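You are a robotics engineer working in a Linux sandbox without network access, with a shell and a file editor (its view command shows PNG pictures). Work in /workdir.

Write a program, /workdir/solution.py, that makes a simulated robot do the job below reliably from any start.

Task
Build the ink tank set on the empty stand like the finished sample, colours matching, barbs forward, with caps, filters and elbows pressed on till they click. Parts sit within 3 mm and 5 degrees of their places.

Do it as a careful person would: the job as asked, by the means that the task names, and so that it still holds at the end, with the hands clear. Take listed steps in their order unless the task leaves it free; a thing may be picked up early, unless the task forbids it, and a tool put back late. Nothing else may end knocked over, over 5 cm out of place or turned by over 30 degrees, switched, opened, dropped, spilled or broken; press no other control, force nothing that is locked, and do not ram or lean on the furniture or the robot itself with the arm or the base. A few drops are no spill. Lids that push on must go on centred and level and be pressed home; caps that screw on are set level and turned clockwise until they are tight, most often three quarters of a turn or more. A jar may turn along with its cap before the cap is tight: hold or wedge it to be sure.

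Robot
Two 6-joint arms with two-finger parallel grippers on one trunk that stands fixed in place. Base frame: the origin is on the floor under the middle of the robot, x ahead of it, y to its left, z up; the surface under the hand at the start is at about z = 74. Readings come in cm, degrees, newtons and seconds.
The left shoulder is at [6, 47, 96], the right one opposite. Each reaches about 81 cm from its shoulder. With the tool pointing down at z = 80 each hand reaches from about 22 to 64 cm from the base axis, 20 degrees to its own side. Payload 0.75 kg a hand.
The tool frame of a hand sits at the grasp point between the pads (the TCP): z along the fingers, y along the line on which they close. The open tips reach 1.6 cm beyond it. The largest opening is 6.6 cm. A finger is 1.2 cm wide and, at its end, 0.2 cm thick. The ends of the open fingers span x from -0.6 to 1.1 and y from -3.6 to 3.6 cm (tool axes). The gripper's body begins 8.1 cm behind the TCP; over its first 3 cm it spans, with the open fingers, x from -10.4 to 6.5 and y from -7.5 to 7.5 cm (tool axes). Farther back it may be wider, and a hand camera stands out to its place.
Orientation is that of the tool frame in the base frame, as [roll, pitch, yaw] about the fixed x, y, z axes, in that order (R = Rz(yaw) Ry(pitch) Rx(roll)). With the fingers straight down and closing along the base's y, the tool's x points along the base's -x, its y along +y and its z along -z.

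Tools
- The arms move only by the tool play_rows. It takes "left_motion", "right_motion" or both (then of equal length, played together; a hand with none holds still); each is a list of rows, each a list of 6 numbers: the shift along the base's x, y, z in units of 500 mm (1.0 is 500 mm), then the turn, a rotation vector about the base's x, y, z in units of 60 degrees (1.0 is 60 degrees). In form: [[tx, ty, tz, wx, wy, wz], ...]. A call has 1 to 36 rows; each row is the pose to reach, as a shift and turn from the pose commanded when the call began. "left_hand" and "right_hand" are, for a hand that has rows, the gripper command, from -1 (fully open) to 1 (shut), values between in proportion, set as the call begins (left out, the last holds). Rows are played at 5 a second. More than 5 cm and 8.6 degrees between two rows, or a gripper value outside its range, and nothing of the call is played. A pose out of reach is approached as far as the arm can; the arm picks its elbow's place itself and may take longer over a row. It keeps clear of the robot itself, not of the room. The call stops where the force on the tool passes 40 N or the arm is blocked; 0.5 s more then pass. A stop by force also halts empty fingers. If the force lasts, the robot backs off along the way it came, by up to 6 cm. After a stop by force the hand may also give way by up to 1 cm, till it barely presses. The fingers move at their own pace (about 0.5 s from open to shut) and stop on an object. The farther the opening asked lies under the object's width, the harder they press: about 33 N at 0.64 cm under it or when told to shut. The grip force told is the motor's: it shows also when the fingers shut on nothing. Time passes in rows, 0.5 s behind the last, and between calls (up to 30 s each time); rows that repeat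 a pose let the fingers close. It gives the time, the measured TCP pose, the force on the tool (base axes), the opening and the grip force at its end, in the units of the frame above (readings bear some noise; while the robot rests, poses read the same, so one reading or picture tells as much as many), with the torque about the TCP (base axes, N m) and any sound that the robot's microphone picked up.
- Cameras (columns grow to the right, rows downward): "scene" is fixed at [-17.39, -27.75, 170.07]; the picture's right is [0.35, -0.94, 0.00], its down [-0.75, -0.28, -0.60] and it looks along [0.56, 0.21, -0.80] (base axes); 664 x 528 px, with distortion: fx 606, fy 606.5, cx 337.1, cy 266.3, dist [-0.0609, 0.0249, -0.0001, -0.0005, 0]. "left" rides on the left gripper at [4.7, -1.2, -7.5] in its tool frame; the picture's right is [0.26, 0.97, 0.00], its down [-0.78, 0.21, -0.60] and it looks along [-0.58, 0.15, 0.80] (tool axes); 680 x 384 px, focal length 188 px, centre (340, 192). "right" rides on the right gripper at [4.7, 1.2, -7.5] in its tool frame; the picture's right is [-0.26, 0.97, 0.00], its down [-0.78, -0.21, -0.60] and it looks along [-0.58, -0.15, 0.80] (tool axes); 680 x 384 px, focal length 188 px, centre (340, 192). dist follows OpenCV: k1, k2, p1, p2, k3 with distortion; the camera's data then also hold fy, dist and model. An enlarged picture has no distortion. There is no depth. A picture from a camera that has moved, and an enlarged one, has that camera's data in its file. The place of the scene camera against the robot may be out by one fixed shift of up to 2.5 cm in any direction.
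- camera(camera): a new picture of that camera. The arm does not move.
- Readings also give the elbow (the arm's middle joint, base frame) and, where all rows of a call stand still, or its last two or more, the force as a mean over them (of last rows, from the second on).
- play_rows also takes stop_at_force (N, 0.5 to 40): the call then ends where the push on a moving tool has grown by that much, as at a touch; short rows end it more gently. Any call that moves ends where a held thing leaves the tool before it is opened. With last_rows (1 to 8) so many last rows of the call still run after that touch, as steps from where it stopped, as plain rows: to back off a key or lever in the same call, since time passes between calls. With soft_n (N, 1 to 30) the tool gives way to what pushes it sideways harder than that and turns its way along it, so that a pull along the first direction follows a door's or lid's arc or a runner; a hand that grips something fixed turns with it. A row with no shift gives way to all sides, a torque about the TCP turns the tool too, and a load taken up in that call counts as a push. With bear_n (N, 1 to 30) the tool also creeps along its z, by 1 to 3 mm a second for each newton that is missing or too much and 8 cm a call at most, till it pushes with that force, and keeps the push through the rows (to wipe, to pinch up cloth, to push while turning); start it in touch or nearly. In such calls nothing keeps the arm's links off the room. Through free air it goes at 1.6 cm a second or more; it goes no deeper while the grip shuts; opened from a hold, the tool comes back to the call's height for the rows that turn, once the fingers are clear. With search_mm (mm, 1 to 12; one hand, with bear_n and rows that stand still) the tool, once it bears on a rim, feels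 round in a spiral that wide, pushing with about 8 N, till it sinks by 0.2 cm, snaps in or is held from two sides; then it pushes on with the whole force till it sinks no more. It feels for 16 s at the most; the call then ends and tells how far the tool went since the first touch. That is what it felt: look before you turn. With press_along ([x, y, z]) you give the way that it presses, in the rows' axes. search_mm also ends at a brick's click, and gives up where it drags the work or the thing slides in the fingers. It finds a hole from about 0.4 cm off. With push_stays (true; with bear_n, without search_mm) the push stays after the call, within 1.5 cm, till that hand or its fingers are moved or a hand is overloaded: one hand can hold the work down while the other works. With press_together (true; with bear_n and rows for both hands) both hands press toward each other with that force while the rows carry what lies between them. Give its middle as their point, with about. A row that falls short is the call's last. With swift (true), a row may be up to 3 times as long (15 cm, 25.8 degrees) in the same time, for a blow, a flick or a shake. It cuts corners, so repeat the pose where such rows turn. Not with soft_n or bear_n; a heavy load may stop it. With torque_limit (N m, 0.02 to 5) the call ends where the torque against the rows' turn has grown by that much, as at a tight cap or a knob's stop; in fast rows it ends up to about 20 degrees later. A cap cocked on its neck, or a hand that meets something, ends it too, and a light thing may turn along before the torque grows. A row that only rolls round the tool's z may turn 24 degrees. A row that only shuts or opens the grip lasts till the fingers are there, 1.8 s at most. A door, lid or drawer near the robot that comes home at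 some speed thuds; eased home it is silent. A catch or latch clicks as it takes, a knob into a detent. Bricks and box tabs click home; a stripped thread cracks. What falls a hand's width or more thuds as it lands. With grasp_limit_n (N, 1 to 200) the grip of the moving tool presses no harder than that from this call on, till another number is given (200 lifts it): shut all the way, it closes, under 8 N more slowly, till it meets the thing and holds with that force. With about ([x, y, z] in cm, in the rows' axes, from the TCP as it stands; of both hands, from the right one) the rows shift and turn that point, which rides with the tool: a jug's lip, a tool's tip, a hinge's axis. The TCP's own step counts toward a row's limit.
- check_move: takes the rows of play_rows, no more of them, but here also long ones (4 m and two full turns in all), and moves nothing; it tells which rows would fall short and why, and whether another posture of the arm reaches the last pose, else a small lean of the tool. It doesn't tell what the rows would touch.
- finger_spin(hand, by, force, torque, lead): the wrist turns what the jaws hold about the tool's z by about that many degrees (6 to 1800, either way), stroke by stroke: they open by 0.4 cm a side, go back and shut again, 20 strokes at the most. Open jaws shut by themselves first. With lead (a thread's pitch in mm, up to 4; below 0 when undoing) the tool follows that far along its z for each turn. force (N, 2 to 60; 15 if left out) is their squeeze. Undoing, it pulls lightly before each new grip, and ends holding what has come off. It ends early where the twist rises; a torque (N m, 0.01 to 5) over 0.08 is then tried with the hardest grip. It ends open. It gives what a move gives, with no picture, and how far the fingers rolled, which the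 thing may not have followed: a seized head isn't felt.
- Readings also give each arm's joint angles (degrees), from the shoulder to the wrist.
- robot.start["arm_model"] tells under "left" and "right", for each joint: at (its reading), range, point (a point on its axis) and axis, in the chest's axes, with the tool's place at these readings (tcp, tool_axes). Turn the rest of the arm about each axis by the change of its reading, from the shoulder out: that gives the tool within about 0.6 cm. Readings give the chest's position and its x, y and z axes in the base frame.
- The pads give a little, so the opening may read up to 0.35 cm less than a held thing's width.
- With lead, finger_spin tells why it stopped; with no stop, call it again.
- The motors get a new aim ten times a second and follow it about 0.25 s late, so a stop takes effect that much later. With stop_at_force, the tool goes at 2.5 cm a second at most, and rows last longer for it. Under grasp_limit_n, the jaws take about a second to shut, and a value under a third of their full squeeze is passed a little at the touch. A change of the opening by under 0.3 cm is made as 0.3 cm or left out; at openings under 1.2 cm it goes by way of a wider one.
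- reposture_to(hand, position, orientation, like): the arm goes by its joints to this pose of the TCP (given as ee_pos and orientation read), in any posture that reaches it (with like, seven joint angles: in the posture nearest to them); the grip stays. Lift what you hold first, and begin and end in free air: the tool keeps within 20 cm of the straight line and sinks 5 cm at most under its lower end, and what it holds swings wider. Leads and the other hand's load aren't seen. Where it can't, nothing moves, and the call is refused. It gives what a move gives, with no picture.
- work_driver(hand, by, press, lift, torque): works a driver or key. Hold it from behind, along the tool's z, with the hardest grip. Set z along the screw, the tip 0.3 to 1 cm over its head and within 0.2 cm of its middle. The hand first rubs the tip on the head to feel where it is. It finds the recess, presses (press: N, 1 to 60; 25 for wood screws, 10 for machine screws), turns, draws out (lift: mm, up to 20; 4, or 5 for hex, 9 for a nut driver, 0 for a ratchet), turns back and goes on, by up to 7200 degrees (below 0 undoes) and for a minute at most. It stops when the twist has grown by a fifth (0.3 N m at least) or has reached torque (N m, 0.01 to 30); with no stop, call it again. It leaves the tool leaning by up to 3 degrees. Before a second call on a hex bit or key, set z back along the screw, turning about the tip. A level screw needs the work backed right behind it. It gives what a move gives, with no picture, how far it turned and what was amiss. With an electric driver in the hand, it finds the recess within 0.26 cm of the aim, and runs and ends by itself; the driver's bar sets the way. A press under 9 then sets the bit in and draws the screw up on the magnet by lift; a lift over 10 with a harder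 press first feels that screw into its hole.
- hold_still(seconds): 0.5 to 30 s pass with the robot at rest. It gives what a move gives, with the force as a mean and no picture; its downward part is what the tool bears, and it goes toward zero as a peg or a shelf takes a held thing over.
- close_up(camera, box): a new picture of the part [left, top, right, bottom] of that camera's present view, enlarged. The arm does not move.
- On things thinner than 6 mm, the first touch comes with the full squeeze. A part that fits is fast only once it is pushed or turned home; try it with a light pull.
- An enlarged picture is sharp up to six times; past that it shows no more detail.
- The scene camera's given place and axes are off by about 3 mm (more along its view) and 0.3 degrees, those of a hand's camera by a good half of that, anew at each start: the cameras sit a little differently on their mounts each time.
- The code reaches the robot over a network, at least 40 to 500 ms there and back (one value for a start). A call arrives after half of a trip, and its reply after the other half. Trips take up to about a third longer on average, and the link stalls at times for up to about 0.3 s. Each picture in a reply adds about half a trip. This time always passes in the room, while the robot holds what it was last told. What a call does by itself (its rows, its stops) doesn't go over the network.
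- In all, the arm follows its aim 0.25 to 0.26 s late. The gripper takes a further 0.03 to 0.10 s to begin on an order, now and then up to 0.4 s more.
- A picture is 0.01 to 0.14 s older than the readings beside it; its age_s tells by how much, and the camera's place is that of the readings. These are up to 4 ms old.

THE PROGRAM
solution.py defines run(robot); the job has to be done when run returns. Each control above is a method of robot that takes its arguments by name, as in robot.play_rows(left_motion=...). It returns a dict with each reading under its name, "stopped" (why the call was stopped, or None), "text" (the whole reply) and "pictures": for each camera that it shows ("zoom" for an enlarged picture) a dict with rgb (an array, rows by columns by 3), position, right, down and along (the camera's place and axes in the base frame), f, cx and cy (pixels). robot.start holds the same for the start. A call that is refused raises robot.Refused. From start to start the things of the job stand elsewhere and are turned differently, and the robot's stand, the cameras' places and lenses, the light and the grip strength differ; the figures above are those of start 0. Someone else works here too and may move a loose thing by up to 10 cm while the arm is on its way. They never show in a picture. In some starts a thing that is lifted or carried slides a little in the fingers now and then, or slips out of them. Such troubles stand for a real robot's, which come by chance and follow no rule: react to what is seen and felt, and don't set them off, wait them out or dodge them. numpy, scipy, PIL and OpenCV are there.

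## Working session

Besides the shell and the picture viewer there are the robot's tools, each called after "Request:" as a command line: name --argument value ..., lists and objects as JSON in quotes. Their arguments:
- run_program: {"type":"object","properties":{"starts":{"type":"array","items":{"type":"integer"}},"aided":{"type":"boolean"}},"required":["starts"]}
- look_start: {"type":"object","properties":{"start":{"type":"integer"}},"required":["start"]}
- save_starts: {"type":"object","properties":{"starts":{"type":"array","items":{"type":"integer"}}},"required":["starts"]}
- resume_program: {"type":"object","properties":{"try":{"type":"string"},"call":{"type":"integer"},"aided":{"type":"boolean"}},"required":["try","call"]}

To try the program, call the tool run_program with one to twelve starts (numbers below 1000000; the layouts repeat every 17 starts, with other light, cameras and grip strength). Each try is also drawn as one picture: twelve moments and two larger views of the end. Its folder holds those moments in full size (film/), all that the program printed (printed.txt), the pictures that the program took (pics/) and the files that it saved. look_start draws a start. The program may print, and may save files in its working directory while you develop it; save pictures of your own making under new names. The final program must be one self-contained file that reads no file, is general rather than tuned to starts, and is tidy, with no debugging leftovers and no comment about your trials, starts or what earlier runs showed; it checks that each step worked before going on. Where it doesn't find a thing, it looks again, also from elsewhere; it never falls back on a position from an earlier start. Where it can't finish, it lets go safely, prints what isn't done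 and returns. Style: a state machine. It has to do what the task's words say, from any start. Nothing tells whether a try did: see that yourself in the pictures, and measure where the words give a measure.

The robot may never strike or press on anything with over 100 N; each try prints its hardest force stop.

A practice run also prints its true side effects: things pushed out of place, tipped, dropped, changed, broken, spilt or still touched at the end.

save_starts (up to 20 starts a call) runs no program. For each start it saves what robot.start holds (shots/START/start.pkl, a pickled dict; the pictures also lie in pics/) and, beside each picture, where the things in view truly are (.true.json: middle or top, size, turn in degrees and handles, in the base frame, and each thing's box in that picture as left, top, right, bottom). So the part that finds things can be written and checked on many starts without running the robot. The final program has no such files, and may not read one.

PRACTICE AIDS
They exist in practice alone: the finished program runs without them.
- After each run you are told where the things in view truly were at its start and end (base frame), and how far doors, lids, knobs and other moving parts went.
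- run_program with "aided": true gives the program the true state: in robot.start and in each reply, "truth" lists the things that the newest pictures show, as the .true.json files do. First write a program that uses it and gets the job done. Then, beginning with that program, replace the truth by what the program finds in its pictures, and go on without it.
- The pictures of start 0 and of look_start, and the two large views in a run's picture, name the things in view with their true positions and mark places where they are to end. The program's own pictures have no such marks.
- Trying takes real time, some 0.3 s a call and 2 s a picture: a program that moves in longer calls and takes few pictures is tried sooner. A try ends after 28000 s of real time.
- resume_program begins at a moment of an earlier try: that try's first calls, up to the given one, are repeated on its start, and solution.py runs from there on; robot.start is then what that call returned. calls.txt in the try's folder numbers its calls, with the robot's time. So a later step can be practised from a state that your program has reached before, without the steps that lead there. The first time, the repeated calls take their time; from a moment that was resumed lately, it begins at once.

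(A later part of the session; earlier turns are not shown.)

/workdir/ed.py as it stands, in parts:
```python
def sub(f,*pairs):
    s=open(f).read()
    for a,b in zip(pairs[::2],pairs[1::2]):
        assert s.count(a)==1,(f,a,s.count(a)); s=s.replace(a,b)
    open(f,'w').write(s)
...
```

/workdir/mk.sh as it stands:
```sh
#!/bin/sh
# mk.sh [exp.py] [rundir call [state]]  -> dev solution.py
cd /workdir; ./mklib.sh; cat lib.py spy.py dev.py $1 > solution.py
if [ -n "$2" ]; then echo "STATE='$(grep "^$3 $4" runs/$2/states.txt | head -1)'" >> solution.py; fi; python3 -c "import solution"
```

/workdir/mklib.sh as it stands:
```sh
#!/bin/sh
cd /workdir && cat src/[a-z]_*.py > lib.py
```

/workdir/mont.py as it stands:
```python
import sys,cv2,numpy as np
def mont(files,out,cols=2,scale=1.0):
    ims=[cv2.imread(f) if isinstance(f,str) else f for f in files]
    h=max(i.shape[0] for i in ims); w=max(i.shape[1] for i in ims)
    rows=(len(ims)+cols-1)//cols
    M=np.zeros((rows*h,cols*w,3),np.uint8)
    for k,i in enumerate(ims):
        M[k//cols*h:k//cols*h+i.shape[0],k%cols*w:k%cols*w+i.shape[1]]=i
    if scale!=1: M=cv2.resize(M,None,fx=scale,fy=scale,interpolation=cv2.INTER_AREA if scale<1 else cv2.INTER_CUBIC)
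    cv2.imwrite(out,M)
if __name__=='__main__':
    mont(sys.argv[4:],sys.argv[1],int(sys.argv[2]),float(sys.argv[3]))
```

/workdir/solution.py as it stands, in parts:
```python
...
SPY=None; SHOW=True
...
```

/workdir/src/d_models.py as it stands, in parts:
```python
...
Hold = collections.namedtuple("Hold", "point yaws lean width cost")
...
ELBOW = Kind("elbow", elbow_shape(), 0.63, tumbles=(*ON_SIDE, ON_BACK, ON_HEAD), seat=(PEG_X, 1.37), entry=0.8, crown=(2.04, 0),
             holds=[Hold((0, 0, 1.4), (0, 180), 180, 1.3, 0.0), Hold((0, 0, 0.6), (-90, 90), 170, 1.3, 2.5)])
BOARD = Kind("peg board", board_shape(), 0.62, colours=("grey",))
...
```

```bash
cd /workdir && cat src/m_main.py
```

```text
# ----------------------------------------------------------------------------
# The state machine. Each state is a method that returns the next one.
#
#   calibrate > survey > choose > locate > grip > check_hold > carry
#   carry > set_down > choose                       (a stop on the way)
#   carry > align > insert > press > [tamp] > inspect > [straighten] > choose
#   choose > finish
#
# search, find_stand, back_off, recover and give_up deal with setbacks.
# ----------------------------------------------------------------------------

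class Builder:
    PATIENCE = 16  # setbacks at one slot
    STRIPS = (45, 33, 21, 9, -3, -15, -38, -27, -48)
    SLANTS = (20, 35, 5)

    def __init__(self, robot):
        self.robot, self.bench = robot, Bench(robot)
        self.arm = self.slot = self.part = self.move = self.seat = None
        self.setbacks = collections.Counter()
        self.misses = 0      # tries that failed with the present hold
        self.searches = 0    # searches since a part was last found or lost
        self.lost_at = 0.0   # the strip where a part was last seen

    def run(self, state=None):
        state = state or self.calibrate
        while state:
            checkpoint(self, state)  #D
            try:
                state = state()
            except (Interrupted, self.robot.Refused) as reason:
                state = self.setback(reason, self.recover)

    def setback(self, reason, state):
        say("SETBACK", self.slot, reason)  #D
        self.setbacks[self.slot] += 1
        return state if self.setbacks[self.slot] < self.PATIENCE + 6 else self.give_up

    def forget(self, part):
        self.lost_at, self.searches = (inv(self.bench.room) @ self.bench.pose_of(part))[1, 3], 0
        self.bench.parts.remove(part)

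    def height(self):
        """How far the part is above its seat."""
        return (inv(self.seat) @ self.bench.pose_of(self.part))[2, 3]

    def headroom(self, tool):
        """How far the part stands up beyond the fingertips of that tool pose."""
        return apply(self.bench.pose_of(self.part), self.part.shape.vertices)[:, 2].max() - apply(tool, FINGERTIP)[2]

    def hold_changed(self):
        """Look whether the part no longer sits in the fingers as its move was planned."""
        see_held(self.bench, self.part)
        change = step_between(self.move.grasp, inv(self.part.T))
        return self.arm.gap < 0.2 or norm(change[:3]) > 0.35 or norm(change[3:]) > 6 * DEG

    def let_go(self):
        part, arm = self.part, self.arm
        part.holder, part.T = None, self.bench.pose_of(part)
        arm.play([arm.q], **arm.opening(self.move.end_gap))
        arm.rise(self.headroom(arm.tool()) + 1.5, 0.3)

    # Getting to know the robot and the bench

    def calibrate(self):
        """Look at the stand from many postures of both arms, and read the colours of its pegs."""
        bench, calibration, votes = self.bench, None, collections.Counter()
        for arm in bench.arms[::-1]:
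            self.arm = arm
            sight = seek_stand(bench, arm, USUAL_PLACE if bench.stand is None else bench.stand[:2, 3])
            if sight is None:
                return self.setback("the stand is not to be seen", self.calibrate)
            mounted = find_mount(arm)
            stand = arm.camera(sight[0].q) @ sight[1].T
            calibration = calibration or Calibration(bench.arms, stand)
            if norm((stand - calibration.stand())[:2, 3]) > 5:
                return self.setback("the stand has moved", self.calibrate)
            calibration.add(arm, *sight)
            used, good = [arm.q], 0
            while good < 5:
                bench.stand = calibration.stand()
                if bench.room is None or norm(bench.room - bench.stand) < 3:
                    bench.room = bench.stand
                tools = np.array(bench.viewpoints(arm, apply(bench.stand, STAND.middle), (25, 30, 38), (5, 15, 25, 35)))
                novelty = norm((arm.joints(tools)[:, None] - used) * (2, 1, 1, 1, 1, 0.5), axis=2).min(1)
                bench.go(arm, tools[np.argmax(novelty)], WIDEST)
                mounted = mounted or find_mount(arm)
                used.append(arm.q)
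                view, fit = stand_fit(bench, arm, max(3 - good, 1.3))
                say("  stand", mounted, round(fit.score, 2), fit.count, step_between(bench.stand, arm.camera() @ fit.T) / MM)  #D
                if fit.score > 0.62:
                    good += 1
                    calibration.add(arm, view, fit)
                    votes.update((colour_of(view, PEG, fit.T @ shift(PEG_X, y)), y) for y in POCKETS_Y)
                elif len(used) > good + 3:
                    return self.setback("the stand has moved", self.calibrate)
        bench.stand = calibration.stand()
        bench.slots = all_slots(max(itertools.permutations(COLOURS),
                                    key=lambda order: sum(votes[pair] for pair in zip(order, POCKETS_Y))))
        return self.survey

    def survey(self):
        for y in self.STRIPS:
            scan(self.bench, y, self.SLANTS[0])
        self.bench.unexplored = []
        say("PARTS", len(self.bench.parts), *sorted(f"{p.sort[0][:3]}-{p.kind.name[:3]} {p.score:.2f}" for p in self.bench.parts))  #D
        return self.choose

    def choose(self):
        """Pick the next slot. One that keeps failing waits for others, as far as the order of building allows."""
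        bench = self.bench
        empty = [slot for slot in bench.slots if slot not in bench.filled()]
        ready = [slot for slot in empty if (slot.kind is empty[0].kind or empty[0].kind.clicks)
                 and bench.loose(slot.sort) and self.setbacks[slot] < self.PATIENCE]
        if bench.missing() and self.searches < (2 if ready else 5):
            return self.search
        if not ready:
            return self.finish
        self.slot = min(ready, key=lambda slot: self.setbacks[slot] // 6)
        self.part = min(bench.loose(self.slot.sort),
                        key=lambda part: norm(part.T[:3, 3] - apply(bench.stand, (-15, 0, 0))) + 30 * part.refusals)
        return self.locate

    def search(self):
        """Look for missing parts, from where one was last seen outward, each time from other places."""
        strips = np.unique(np.clip(self.lost_at + 4 * self.searches + np.arange(-121, 111, 11), -49, 47))
        for y in sorted(strips, key=lambda y: abs(y - self.lost_at)):
            scan(self.bench, y, self.SLANTS[self.searches % 3])
            if not self.bench.missing():
                break
        self.searches += 1
        return self.choose

    def find_stand(self):
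        sight = seek_stand(self.bench, self.arm, self.bench.stand[:2, 3])
        if sight is None:
            return self.setback("the stand is not to be seen", self.check_hold)
        self.bench.stand = levelled(self.arm.camera() @ sight[1].T)
        return self.check_hold

    # Taking and carrying a part

    def locate(self):
        """Plan the part's next move, hover over it and see that it is there."""
        bench, known = self.bench, self.part
        move = self.move = plan_move(bench, known, self.slot)
        if move is None:
            known.refusals += 1
            if known.refusals > 2:
                self.forget(known)
            return self.setback("there is no way to grip it", self.choose)
        arm, tool = move.arm, move.start @ move.grasp
        self.arm, self.misses = arm, 0
        bench.go(arm, arm.tool(arm.raised(tool, np.array([self.headroom(tool) + 2.5]))[0]), move.start_gap)
        for board in bench.loose(("grey", BOARD)):
            if board.shape.nearest(apply(inv(board.T) @ known.T, known.shape.vertices)) < 2:
                see_loose(bench, arm, board, 0.8)
        self.forget(known)
        part = examine(bench, arm, SMALL if known.kind in SMALL else [known.kind], apply(known.T, known.shape.box(1.2)), 2)
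        if part.score > (-0.08 if part.sort == known.sort else 0):
            part.score = max(part.score, 0) + 0.2
            bench.note(part)
        if part.sort != known.sort or part not in bench.parts:
            bench.shunned.append(tool)
            return self.setback("it is not where it was", self.choose)
        self.part, part.T = part, part.kind.spun_like(part.T, move.start)
        change = step_between(move.start, part.T)
        say("  change", change / MM)  #D
        if norm(change[:2]) > 1 or norm(change[3:]) > 10 * DEG:
            return self.setback("it lies otherwise", self.locate)
        return self.grip

    def grip(self):
        bench, part, arm, move = self.bench, self.part, self.arm, self.move
        arm.line(shift(z=self.headroom(part.T @ move.grasp) + 0.6) @ part.T @ move.grasp)
        if not see_loose(bench, arm, part, 0.5):
            bench.shunned.append(part.T @ move.grasp)
            return self.setback("it is not where it was", self.locate)
        tool = part.T @ move.grasp
        arrived = arm.descend(tool, self.headroom(tool) + 0.3)
        held = inv(arm.tool()) @ part.T
        if arrived:
            arm.play([arm.q], **arm.opening(0))
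        say("  gap", arm.gap, move.width, step_between(tool, arm.tool()) / MM)  #D
        if not -0.45 < arm.gap - move.width < 0.2:
            bench.shunned.append(tool)
            arm.set_gap(move.start_gap)
            return self.setback("the grip has missed", self.locate)
        off_centre = apply(held @ move.grasp, FINGERTIP)[1]
        part.holder, part.T = arm, shift(y=-off_centre) @ held
        arm.rise(1.5, 0.3)
        return self.check_hold

    def check_hold(self):
        """See whether, and how, the hand holds the part."""
        if self.arm.gap < 0.2:
            self.forget(self.part)
            return self.setback("the hand is empty", self.choose)
        see_held(self.bench, self.part)
        return self.carry

    def carry(self):
        bench, part, arm = self.bench, self.part, self.arm
        regrip = self.misses >= 2 or self.setbacks[self.slot] >= self.PATIENCE
        move = plan_move(bench, part, self.slot, regrip)
        if move is None:
            part.T, self.misses = inv(self.move.grasp), np.inf
            return self.setback("there is no way on with this hold", self.carry)
        self.move = move
        bench.go(arm, (approach(bench, self.slot) if move.final else shift(z=2.0)) @ move.end @ inv(part.T))
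        return self.align if move.final else self.set_down

    def set_down(self):
        bench, part, arm = self.bench, self.part, self.arm
        if np.isfinite(self.misses) and self.hold_changed():
            return self.setback("it has moved in the fingers", self.check_hold)
        arm.line(shift(z=0.4) @ self.move.end @ inv(part.T), 0.3)
        arm.touch_down(part.T[:3, 3], 2.5)
        say("  down", step_between(self.move.end, bench.pose_of(part)) / MM, arm.force)  #D
        arm.ease()
        self.let_go()
        if not see_loose(bench, arm, part, 0.6):
            self.forget(part)
            return self.setback("it has not stayed put", self.choose)
        return self.choose

    # Putting a part in its place

    def align(self):
        """Bring the part to just over its seat."""
        bench, part, arm = self.bench, self.part, self.arm
        for _ in range(3):
            if self.hold_changed():
                return self.setback("it has moved in the fingers", self.check_hold)
            seat = see_seat(bench, arm, self.slot)
            if seat is None:
                bench.shunned.append(self.move.end @ self.move.grasp)
                return self.setback("the stand is not where it was", self.find_stand)
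            self.seat = part.kind.spun_like(seat, self.move.end)
            miss = step_between(bench.pose_of(part), self.seat)
            if norm(miss[:2]) < 0.4 and norm(miss[3:]) < 2 * DEG:
                break
            arm.line(self.seat @ shift(z=part.kind.entry + 1.8) @ inv(part.T))
        point, mouth = part.T[:3, 3], self.seat @ shift(z=part.kind.entry)
        arm.line(arm.tool(arm.joints(mouth @ inv(part.T)) - arm.swing(point, 0.6)), 0.3)
        arm.play([arm.q])
        arm.settle(point, mouth[:3, 3])
        say("  over", rel(self))  #D
        return self.insert

    def insert(self):
        """Let the part sink onto its counterpart, and feel round if it comes to rest on the rim."""
        part, arm = self.part, self.arm
        point, inside = part.T[:3, 3], part.kind.entry - 0.43
        arm.clicked = False
        arm.sink(point, self.height() - inside + 0.25, 5)
        say("  sunk", rel(self))  #D
        for _ in range(4):
            before = self.height()
            if before < inside:
                break
            arm.sink(point, 0.45, 3, restart=False)
            say("  sunk", rel(self))  #D
            if self.height() > max(before - 0.12, inside):
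                snap(self, "rim")  #D
                arm.feel(point, 0.25 + 0.1 * self.misses, 2)
                say("  felt", rel(self))  #D
                break
        if self.height() > inside and not arm.clicked:
            return self.setback("it does not go in", self.back_off)
        if self.height() > 0.5:
            arm.line(shift(z=-self.height()) @ arm.tool(), 0.15)
            say("  lowered", rel(self))  #D
        return self.press

    def press(self):
        """Push the part home. Without a click, look that it really sits on its counterpart before letting go."""
        part, arm = self.part, self.arm
        arm.press(part.T[:3, 3], (12, 19, 26) if part.kind.clicks else (5,))
        if not (part.kind.clicks and arm.clicked):
            see_held(self.bench, part)
            say("  sits", rel(self))  #D
            if self.height() > 0.45 or tilt_of(inv(self.seat) @ self.bench.pose_of(part)) > 10 or arm.gap < 0.2:
                return self.setback("it does not go home", self.back_off)
        self.let_go()
        return self.tamp if part.kind.clicks and not arm.clicked else self.inspect

    def back_off(self):
        self.misses += 1
        self.bench.shunned.append(self.arm.tool())
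        self.arm.ease()
        self.arm.rise(self.part.kind.entry + 2.0 - self.height(), 0.2)
        return self.check_hold

    def tamp(self):
        """Press the part home with the fingertips on its top, where it cannot slide in the grip."""
        bench, part, arm = self.bench, self.part, self.arm
        height, gap = part.kind.crown
        for _ in range(3):
            part.T = self.seat
            see_loose(bench, arm, part, 0.6)
            tool = self.seat @ self.move.grasp
            edge = FINGERTIP - EX * np.clip(3 * tool[2, 0], -0.5, 0.5)
            tool = pose(position=apply(part.T, (0, 0, height + 0.7)) - apply(tool, edge)) @ tool
            arm.set_gap(gap)
            arm.descend(tool, 0.5)
            arm.touch_down(edge, 2)
            say("  on top", (apply(inv(part.T) @ arm.tool(), edge) * 10).round(1), arm.force); snap(self, "tamp")  #D
            arm.press(edge, (15, 22, 29, 36))
            arm.rise(2, 0.3)
            arm.set_gap(self.move.end_gap)
            if arm.clicked:
                return self.inspect
        return self.setback("it does not click", self.locate)

    def inspect(self):
        """See the part in its place, and whether its barb, if it has one, points forward."""
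        bench, part, arm = self.bench, self.part, self.arm
        part.slot, part.T = self.slot, self.slot.T
        seat = see_seat(bench, arm, self.slot)
        self.seat = self.seat if seat is None else seat
        view = arm.picture(apply(self.seat, part.shape.box(0.5)))
        T = see(bench, arm, view, part.shape, self.seat, doubt(0.2, (0.7, 0.7, 6)), 0.5, [part], (-8, 0, 8))
        say("  PLACED", self.slot, T is not None and step_between(self.seat, part.kind.spun_like(T, self.seat)) / MM)  #D
        self.twist = 0 if T is None or part.kind is not ELBOW else yaw_of(inv(self.seat) @ T)
        if abs(self.twist) > 2.2 and self.misses < 5:
            return self.straighten
        return self.choose

    def straighten(self):
        """Turn an elbow on its peg."""
        arm = self.arm
        self.misses += 1
        tool = self.seat @ turn("z", self.twist) @ self.move.grasp
        arm.descend(tool, self.headroom(tool) + 0.3)
        arm.play([arm.q], **arm.opening(0))
        peg = arm.tool() @ inv(self.move.grasp)
        arm.line(peg @ turn("z", -self.twist) @ self.move.grasp, 0.15)
        say("  turned", step_between(peg, arm.tool() @ inv(self.move.grasp)) / MM)  #D
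        arm.play([arm.q], **arm.opening(self.move.end_gap))
        arm.rise(self.headroom(arm.tool()) + 1.5, 0.3)
        return self.inspect

    # Ending

    def recover(self):
        """After a move that was cut short, get clear and see what the hand holds."""
        for arm in self.bench.arms:
            if arm.stopped:
                arm.rise(1.5, 0.3)
        if self.bench.unexplored:
            return self.survey if self.bench.slots else self.calibrate
        return self.check_hold if self.bench.load_of(self.arm) else self.choose

    def give_up(self):
        if self.bench.load_of(self.arm):
            with contextlib.suppress(Interrupted, self.robot.Refused):
                self.arm.touch_down(self.part.T[:3, 3], 15)
                self.arm.ease()
                self.let_go()
        return self.finish

    def finish(self):
        with contextlib.suppress(Interrupted, self.robot.Refused):
            self.bench.park()
        empty = [str(slot) for slot in self.bench.slots if slot not in self.bench.filled()]
        if not self.bench.slots:
            print("Not done: the stand was not found.")
        else:
            print("Not done: " + ", ".join(empty) + "." if empty else "The set is complete.")


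def run(robot):
    Builder(robot).run()
```

```bash
cd /workdir && cat spy.py dev.py e10.py t25.py ds.py ed.py
```

```text
# ---- dev only ----
import pickle, time, os, traceback, base64, zlib
np.set_printoptions(precision=2,suppress=True,linewidth=200)
KINDS={k.name:k for k in(TANK,PLATE,CAP,FILTER,ELBOW,BOARD)}
class Spy:
    def __init__(s,robot):
        s.robot=robot; s.start=robot.start; s.Refused=robot.Refused; s.tag=None; s.log=[('start',{'tag':None},s.strip(robot.start))]; s.n=0; s.t=robot.start.get('time',0); s.truth=robot.start.get('truth')
    def strip(s,r):
        q={k:v for k,v in r.items() if k!='pictures'}
        q['pictures']={c:{k:v for k,v in p.items() if k!='rgb'} for c,p in r.get('pictures',{}).items()}
        return q
    def __getattr__(s,name):
        if name.startswith('__'): raise AttributeError(name)
        def call(**kw):
            r=getattr(s.robot,name)(**kw); s.n+=1; s.t=r.get('time',s.t); s.truth=r.get('truth',s.truth)
            s.log.append((name,dict(kw,tag=s.tag),s.strip(r))); t=extra(r['text'])
            if name not in('close_up','camera') and t.strip(' |'): say('   TEXT',t[:300])
            return r
        return call
    def save(s): pickle.dump(s.log,open('log.pkl','wb'))
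def draw(view,items,screens=(),text='',gain=1.0):
    im=np.clip(255*(view.rgb[:,:,::-1]/255)**0.7*gain,0,255).astype(np.uint8).copy()
    for k,(sh,T) in enumerate(items):
        P,_=edges_in_sight(sh,T,screens)
        for u,v in np.round(view.pixels(P)).astype(int):
            if 0<=u<im.shape[1] and 0<=v<im.shape[0]: im[v,u]=[(0,255,0),(255,0,255),(0,255,255)][k%3]
    cv2.putText(im,text,(4,16),0,0.55,(0,0,0),3,cv2.LINE_AA); cv2.putText(im,text,(4,16),0,0.55,(0,255,255),1,cv2.LINE_AA)
    return im
def truth_pose(t):
    kind=[k for k in('plate','tank','cap','filter','elbow') if k in t['name']][0]
    return kind,shift(*t['centre'])@turn('z',t['yaw']+90)@shift(*-KINDS[kind].shape.middle)
def extra(t): return ' | '.join(l for l in t.split('\n') if not l.startswith(('left','right','chest','time','stops so far')))
def named():
    N=dict({k:v.shape for k,v in KINDS.items()},ZONE=TANK_ZONE,STAND=STAND,TRUNK=TRUNK,**{f'F{i}':f for i,f in enumerate(FIXTURES)}); N.update({'K'+k.name:k for k in KINDS.values()}); return N
class Pk(pickle.Pickler):
    def persistent_id(s,o):
        if isinstance(o,Spy): return 'spy'
        if isinstance(o,(Shape,Kind)):
            for k,v in named().items():
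                if v is o: return k
            if len(o.solids)>40: return 'sample'
def dump(o,name):
    import io
    b=io.BytesIO(); Pk(b).dump(o); open(name,'wb').write(base64.b64encode(zlib.compress(b.getvalue())))
def undump(text,spy):
    import io
    class U(pickle.Unpickler):
        def persistent_load(s,k): return spy if k=='spy' else FIXTURES[-1] if k=='sample' else named()[k]
        def find_class(s,m,n): return globals()[n] if m=='devmod' else super().find_class(m,n)
    return U(io.BytesIO(zlib.decompress(base64.b64decode(text)))).load()
import sys,types
def register():
    m=sys.modules['devmod']=types.ModuleType('devmod')
    for k,v in list(globals().items()):
        if isinstance(v,type) and v.__module__==Spy.__module__ and v is not Spy: v.__module__='devmod'; setattr(m,k,v)
SPY=None; SHOW=True; MM=np.array([.1,.1,.1,DEG,DEG,DEG])
def say(*a): print(f'[{SPY.n if SPY else 0}]',*a,file=open('say.txt','a'))

register()
STATE=None
def show(view,shape,fit,screens,step=np.zeros(6),tag=''):
    name=tag or next((k for k,v in named().items() if v is shape),'set' if shape.radius>5 else 'post')
    say(f'  see {name} {fit.score:.2f} n{fit.count} s{fit.surprise:.1f}',(step/[.1,.1,.1,DEG,DEG,DEG]).round(1))
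    cv2.imwrite(f'd{SPY.n:04d}_{name}.jpg',draw(view,[(shape,fit.T)],screens,f'{SPY.n} {name} {fit.score:.2f}'),[1,88])
    SPY.fits.append((SPY.n,name,fit.T,view.f,view.centre,view.q,view.gap))
def snap(b,tag):
    v=b.arm.picture(apply(b.bench.pose_of(b.part),b.part.shape.box(1))); cv2.imwrite(f'd{SPY.n:04d}_{tag}.jpg',draw(v,[(b.part.shape,inv(b.arm.camera())@b.bench.pose_of(b.part))],(),f'{SPY.n} {tag}'),[1,88])
def told(bench,arm,view,p):
    c=apply(p.T,p.shape.middle)
    say('  id',(c-bench.room[:3,3]).round(1),*[f'{q.sort[0]} {q.kind.name} {q.score:.2f} t{tilt_of(q.T):.0f};' for q in identify.all[:2]])
    cv2.imwrite(f'd{SPY.n:04d}_id.jpg',draw(view,[(p.shape,inv(arm.camera())@p.T)],(),f'{SPY.n} {p.sort[0]} {p.kind.name} {p.score:.2f}'),[1,88])
    SPY.fits.append((SPY.n,'id '+p.kind.name+f' {p.score:.2f}',inv(arm.camera())@p.T,view.f,view.centre,view.q,view.gap))
def keep(view,tag,arm,spots):
    im=draw(view,[],(),f'{SPY.n} {tag}')
    for u,v in view.pixels(apply(inv(arm.camera()),spots)).astype(int): cv2.circle(im,(int(u),int(v)),3,(255,0,255),1)
    cv2.imwrite(f'd{SPY.n:04d}_{tag}.jpg',im,[1,88])
def rel(b): return f'{(step_between(b.seat,b.bench.pose_of(b.part))/[.1,.1,.1,DEG,DEG,DEG]).round(1)} F{b.arm.force}'
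def checkpoint(b,state):
    say(f'{state.__name__.upper()} {b.slot or ""} t={SPY.t:.0f} cpu={time.process_time():.0f}')
    for a in b.bench.arms: a.lens.rgb=None
    b.next=state.__name__; dump(b,'tmp.b64'); open('states.txt','a').write(f'{SPY.n} {state.__name__} {open("tmp.b64").read()}\n')
    if stop_when(b,state): raise KeyboardInterrupt
def stop_when(b,state): return False
def prepare(b): pass
def parts_from_truth(bench):
    K={k.name:k for k in KINDS}
    for _,_,r in SPY.log:
        for t in r.get('truth') or []:
            k,T=truth_pose(t)
            if t.get('tilt',0)<30 and not any(norm(p.T[:2,3]-T[:2,3])<1 for p in bench.parts): bench.parts.append(Part(K[k],t['name'].split()[0].replace('tank','black'),T))
    say('parts',len(bench.parts))
def run(robot):
    global SPY
    SPY=Spy(robot); SPY.fits=[]; t0=time.time()
    try:
        if STATE: n,name,text=STATE.split(); SPY.n=int(n); b=undump(text,SPY); prepare(b); b.run(getattr(b,b.next))
        else: b=Builder(SPY); prepare(b); b.run()
    except KeyboardInterrupt: pass
    except Exception: say(traceback.format_exc()); print('CRASH')
    finally: SPY.save(); pickle.dump(SPY.fits,open('fits.pkl','wb')); say('END real',round(time.time()-t0),'cpu',round(time.process_time()))
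PLATES=[[46.0, -17.0], [39.1, -0.5], [36.5, 18.7], [45.0, 2.6], [31.4, 16.6], [45.1, 5.6], [32.1, -4.8], [40.1, -8.5], [29.7, -14.2], [32.0, -10.7], [29.6, 3.9], [35.8, -3.8], [29.6, -7.3], [28.7, 4.4], [31.9, -9.0], [33.8, -17.5], [29.0, -7.1]]
def layout():
    c=[t['centre'][:2] for _,_,r in SPY.log for t in r.get('truth') or [] if 'plate' in t['name']]; return int(norm(np.subtract(PLATES,c[0]),axis=1).argmin()) if c else -1
def stop_when(b,state): return SPY.t>1000 or sum(b.setbacks.values())>8
def prepare(b):
    s=b.survey
    def survey():
        b.slots=[b.slots[k] for k in(0,1,2,3,4,5,9,13,6,10,14,7,8,11,12,15,16)]; return s()
    Builder.survey=lambda self:survey()
from sv import *
import time
def say(*a): print(*a)
for n in (4,6,10,13,15,16):
    b,V=load2(n); b.unexplored=[]; b.shunned=[]; b.slots=all_slots(('red','blue','yellow','black')); b.parts=[]
    for t in truth(n):
        try: k,T=truth_pose(t)
        except IndexError: continue
        if t['tilt']<30 and k in('cap','filter','elbow'): b.parts.append(Part(KINDS[k],t['name'].split()[0],T))
    for s in b.slots[:5]: p=Part(s.kind,s.sort[0],s.T); p.slot=s; b.parts.append(p)
    for p in b.parts:
        if not p.slot and p.T[0,3]<27:
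            t0=time.time(); print(n,p.T[:2,3],end=''); m=plan_move(b,p,next(s for s in b.slots if s.sort==p.sort))
            if m is None: print(p.sort[0],p.kind.name,'NONE',time.time()-t0)
"""pictures of dev runs with their state"""
import sys,pickle,re,json,glob
exec(open('/workdir/lib.py').read()); exec(open('/workdir/spy.py').read()); register()
from mont import mont
def say(*a): pass
def show(*a): pass
def told(*a): pass
def keep(*a): pass
class Run:
    def __init__(s,name):
        d=s.d='/workdir/runs/'+name; s.name=name; s.log=pickle.load(open(d+'/log.pkl','rb')); s.states=[l.split() for l in open(d+'/states.txt')]; s.n0=int(s.states[0][0])
        s.files=dict(zip([s.n0+i for i,l in enumerate(s.log) if l[0]=='close_up'],sorted(glob.glob(d+'/pics/*zoom.png'),key=lambda f:int(f.split('/')[-1].split('_')[0]))))
        s.fits=pickle.load(open(d+'/fits.pkl','rb'))
    def state(s,n): return undump([l for l in s.states if int(l[0])<n][-1][2],None)
    def view(s,n):
        b=s.state(n); _,kw,r=s.log[n-s.n0]; arm=b.bench.arms[kw['camera']=='right']
        r0=next(l[2] for l in s.log[n-s.n0::-1] if l[0]!='close_up' and arm.side+'_ee_pos' in l[2]); arm.take_readings(r0)
        return b,arm,arm.view_of(dict(r['pictures']['zoom'],rgb=cv2.imread(s.files[n])[:,:,::-1]))
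    def truth(s,n):
        return next(l[2]['truth'] for l in s.log[n-s.n0::-1] if l[2].get('truth'))
def sub(f,*pairs):
    s=open(f).read()
    for a,b in zip(pairs[::2],pairs[1::2]):
        assert s.count(a)==1,(f,a,s.count(a)); s=s.replace(a,b)
    open(f,'w').write(s)
def between(f,a,b,new):
    s=open(f).read(); assert s.count(a)==1,(f,a,s.count(a)); i=s.index(a); j=s.index(b,i+1) if b else len(s); open(f,'w').write(s[:i]+new+s[j:])
```

```bash
cd /workdir && python3 - <<'E'
from ed import *
sub('src/d_models.py','holds=[Hold((0, 0, 1.4), (0, 180), 180, 1.3, 0.0), Hold((0, 0, 0.6), (-90, 90), 170, 1.3, 2.5)])',
'holds=[Hold((0, 0, 1.4), (0, 180), 180, 1.3, 0.0), Hold((0, 0, 0.6), (-90, 90), 170, 1.3, 2.5),\n                    Hold((-0.55, 0, 1.35), (-90, 90), 170, 2.4, 4.0)])')
sub('src/m_main.py','        self.lost_at = 0.0   # the strip where a part was last seen\n','        self.lost_at = 0.0   # the strip where a part was last seen\n        self.twist = 0.0     # by how many degrees the last elbow is turned on its peg\n')
E
./mklib.sh && python3 t25.py 2>&1 | cut -c1-230
```

```text
4 [ 24.7 -33.1]4 [ 26.1 -24.4]4 [ 23.7 -49.9]6 [ 21.58 -25.64]6 [ 22.28 -36.74]6 [ 24.  -21.1]10 [ 25.72 -12.43]10 [21.64  0.61]13 [ 24.1 -51.1]15 [ 25.1 -16.4]16 [ 24.3 -51.4]16 [ 24.2 -43.5]16 [ 26.08 -15.9 ]16 [ 25.6 -19.2]
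```

```bash
cd /workdir && cat sv.py | head -30; sed -i 's/^def say(\*a): print(\*a)/import sv; sv.say=print/' t25.py; python3 t25.py 2>&1 | cut -c1-230
```

```text
"""load survey runs"""
import sys,pickle,re,json,glob
exec(open('/workdir/lib.py').read()); exec(open('/workdir/spy.py').read()); register()
from mont import mont
def rundir(n): return sorted(glob.glob(f'/workdir/runs/01[34]_start{n}'))[-1]
def load(n):
    d=rundir(n); b=undump(open(d+'/bench.b64').read(),None); V=[]
    for tag,side,rgb,f,c,q,gap in pickle.load(open(d+'/views.pkl','rb')):
        v=View(rgb,f,c); v.q,v.gap,v.tag=q,gap,tag; v.arm=b.arms[side=='right']; V.append(v)
    return b,V
def truth(n):
    out=[];cur=None
    for l in open('/workdir/tmp/all.txt'):
        if l[0]!=' ': cur=int(l.split()[0]); continue
        if cur==n%17:
            m=re.match(r'\s*(.*?) \((.*?)\) (\S+) (\S+) ',l); out.append(dict(name=m[1],centre=np.array(eval(m[2])),yaw=float(m[3]),tilt=float(m[4])))
    return out
def load2(n):
    """survey data, recalibrated with the present models"""
    f=f'/workdir/tmp/cal{n}.pkl'; b,V=load(n)
    if not os.path.exists(f):
        S=b.stand@shift(z=-.2); F=[(v,inv(v.arm.camera(v.q))@S) for v in V if v.tag in('first','stand')]; cal=Calibration(b.arms); cal.new_place(S)
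        for v,T in F:
            fit=match(v,STAND,[T],carried(doubt(.5,1.5),pose(),T[:3,3]),b.screens(v.arm,v),1.2)
            if fit.score>.5: cal.add(v.arm,v,fit)
        pickle.dump(([a.errors for a in b.arms],cal.stand()),open(f,'wb'))
    E,S=pickle.load(open(f,'rb')); b.stand=b.room=S
    for a,e in zip(b.arms,E): a.errors=e
    b.others=[(s,S) for s in FIXTURES]
    return b,V
4 [ 24.7 -33.1]  plan black cap 4.0 67 | r1.6 [ 25. -33.] h-176 l30 c1.2 > [44.  4.] h15 l30 c0.3
4 [ 26.1 -24.4]  plan blue cap 2.9 38 | r1.6 [ 26. -24.] h161 l25 c0.2 > [44.  0.] h0 l25 c0.2
4 [ 23.7 -49.9]  plan yellow cap 5.4 183 | r1.6 [ 24. -50.] h-8 l15 c0.1 > [ 29. -16.] h0 l15 c0.1 | r1.6 [ 29. -16.] h135 l15 c0.1 > [44. -8.] h60 l15 c0.1
6 [ 21.58 -25.64]  plan blue elbow 10.4 383 | r2.4 [ 22. -26.] h144 l40 c2.5 > [28. -3.] h120 l40 c2.6 | l1.3 [28. -3.] h-150 l20 c0.1 > [41.  5.] h-0 l20 c0.1
6 [ 22.28 -36.74]  plan red elbow 9.6 243 | r2.4 [ 22. -37.] h-13 l25 c2.2 > [32. -7.] h90 l25 c2.2 | r1.3 [32. -7.] h0 l15 c0.1 > [41.  1.] h-0 l15 c0.1
6 [ 24.  -21.1]  plan white filter 3.1 34 | r1.7 [ 24. -21.] h141 l30 c0.3 > [46.  1.] h-0 l30 c0.3
10 [ 25.72 -12.43]  plan blue elbow 5.2 56 | r1.3 [ 26. -12.] h18 l5 c0.0 > [29. -3.] h-90 l5 c0.0 | l1.3 [29. -3.] h-90 l15 c0.1 > [41.  5.] h0 l15 c0.1
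10 [21.64  0.61]  plan red elbow 10.0 471 | l2.4 [22.  1.] h-154 l35 c2.4 > [29.  9.] h90 l35 c2.4 | l1.3 [29.  9.] h-180 l15 c0.1 > [41.  1.] h0 l15 c0.1
13 [ 24.1 -51.1]  plan yellow cap 4.3 70 | r1.6 [ 24. -51.] h-132 l30 c1.5 > [45. -8.] h0 l30 c0.3
15 [ 25.1 -16.4]  plan white filter 3.1 76 | r1.7 [ 25. -16.] h136 l30 c0.3 > [47. -5.] h-1 l30 c0.3
16 [ 24.3 -51.4]  plan black cap 4.6 56 | r1.6 [ 24. -51.] h-125 l35 c1.7 > [45.  4.] h30 l35 c0.4
16 [ 24.2 -43.5]  plan red cap 4.2 72 | r1.6 [ 24. -44.] h133 l35 c1.3 > [45. -4.] h0 l35 c0.4
16 [ 26.08 -15.9 ]  plan red elbow 4.3 6 | l1.3 [ 26. -16.] h-114 l40 c1.3 > [42. -4.] h0 l40 c0.5
16 [ 25.6 -19.2]  plan white filter 3.1 59 | r1.7 [ 26. -19.] h133 l30 c0.3 > [48. -4.] h0 l30 c0.3
```

```bash
cd /workdir && cat > e13.py <<'E'
def stop_when(b,state): return SPY.t>3200 or sum(b.setbacks.values())>12
E
./mk.sh e13.py && python3 -m pyflakes lib.py 2>&1 | head; python3 - <<'E'
import ast,builtins
src=open('/workdir/solution.py').read(); t=ast.parse(src)
names={n.id for n in ast.walk(t) if isinstance(n,ast.Name) and isinstance(n.ctx,ast.Load)}
defs={n.id for n in ast.walk(t) if isinstance(n,ast.Name) and not isinstance(n.ctx,ast.Load)}|{n.name for n in ast.walk(t) if isinstance(n,(ast.FunctionDef,ast.ClassDef))}|{a.arg for a in ast.walk(t) if isinstance(a,ast.arg)}|{(a.asname or a.name) for a in ast.walk(t) if isinstance(a,ast.alias)}
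print(names-defs-set(dir(builtins)))
E
```

```text
python3.13: No module named pyflakes
set()
```

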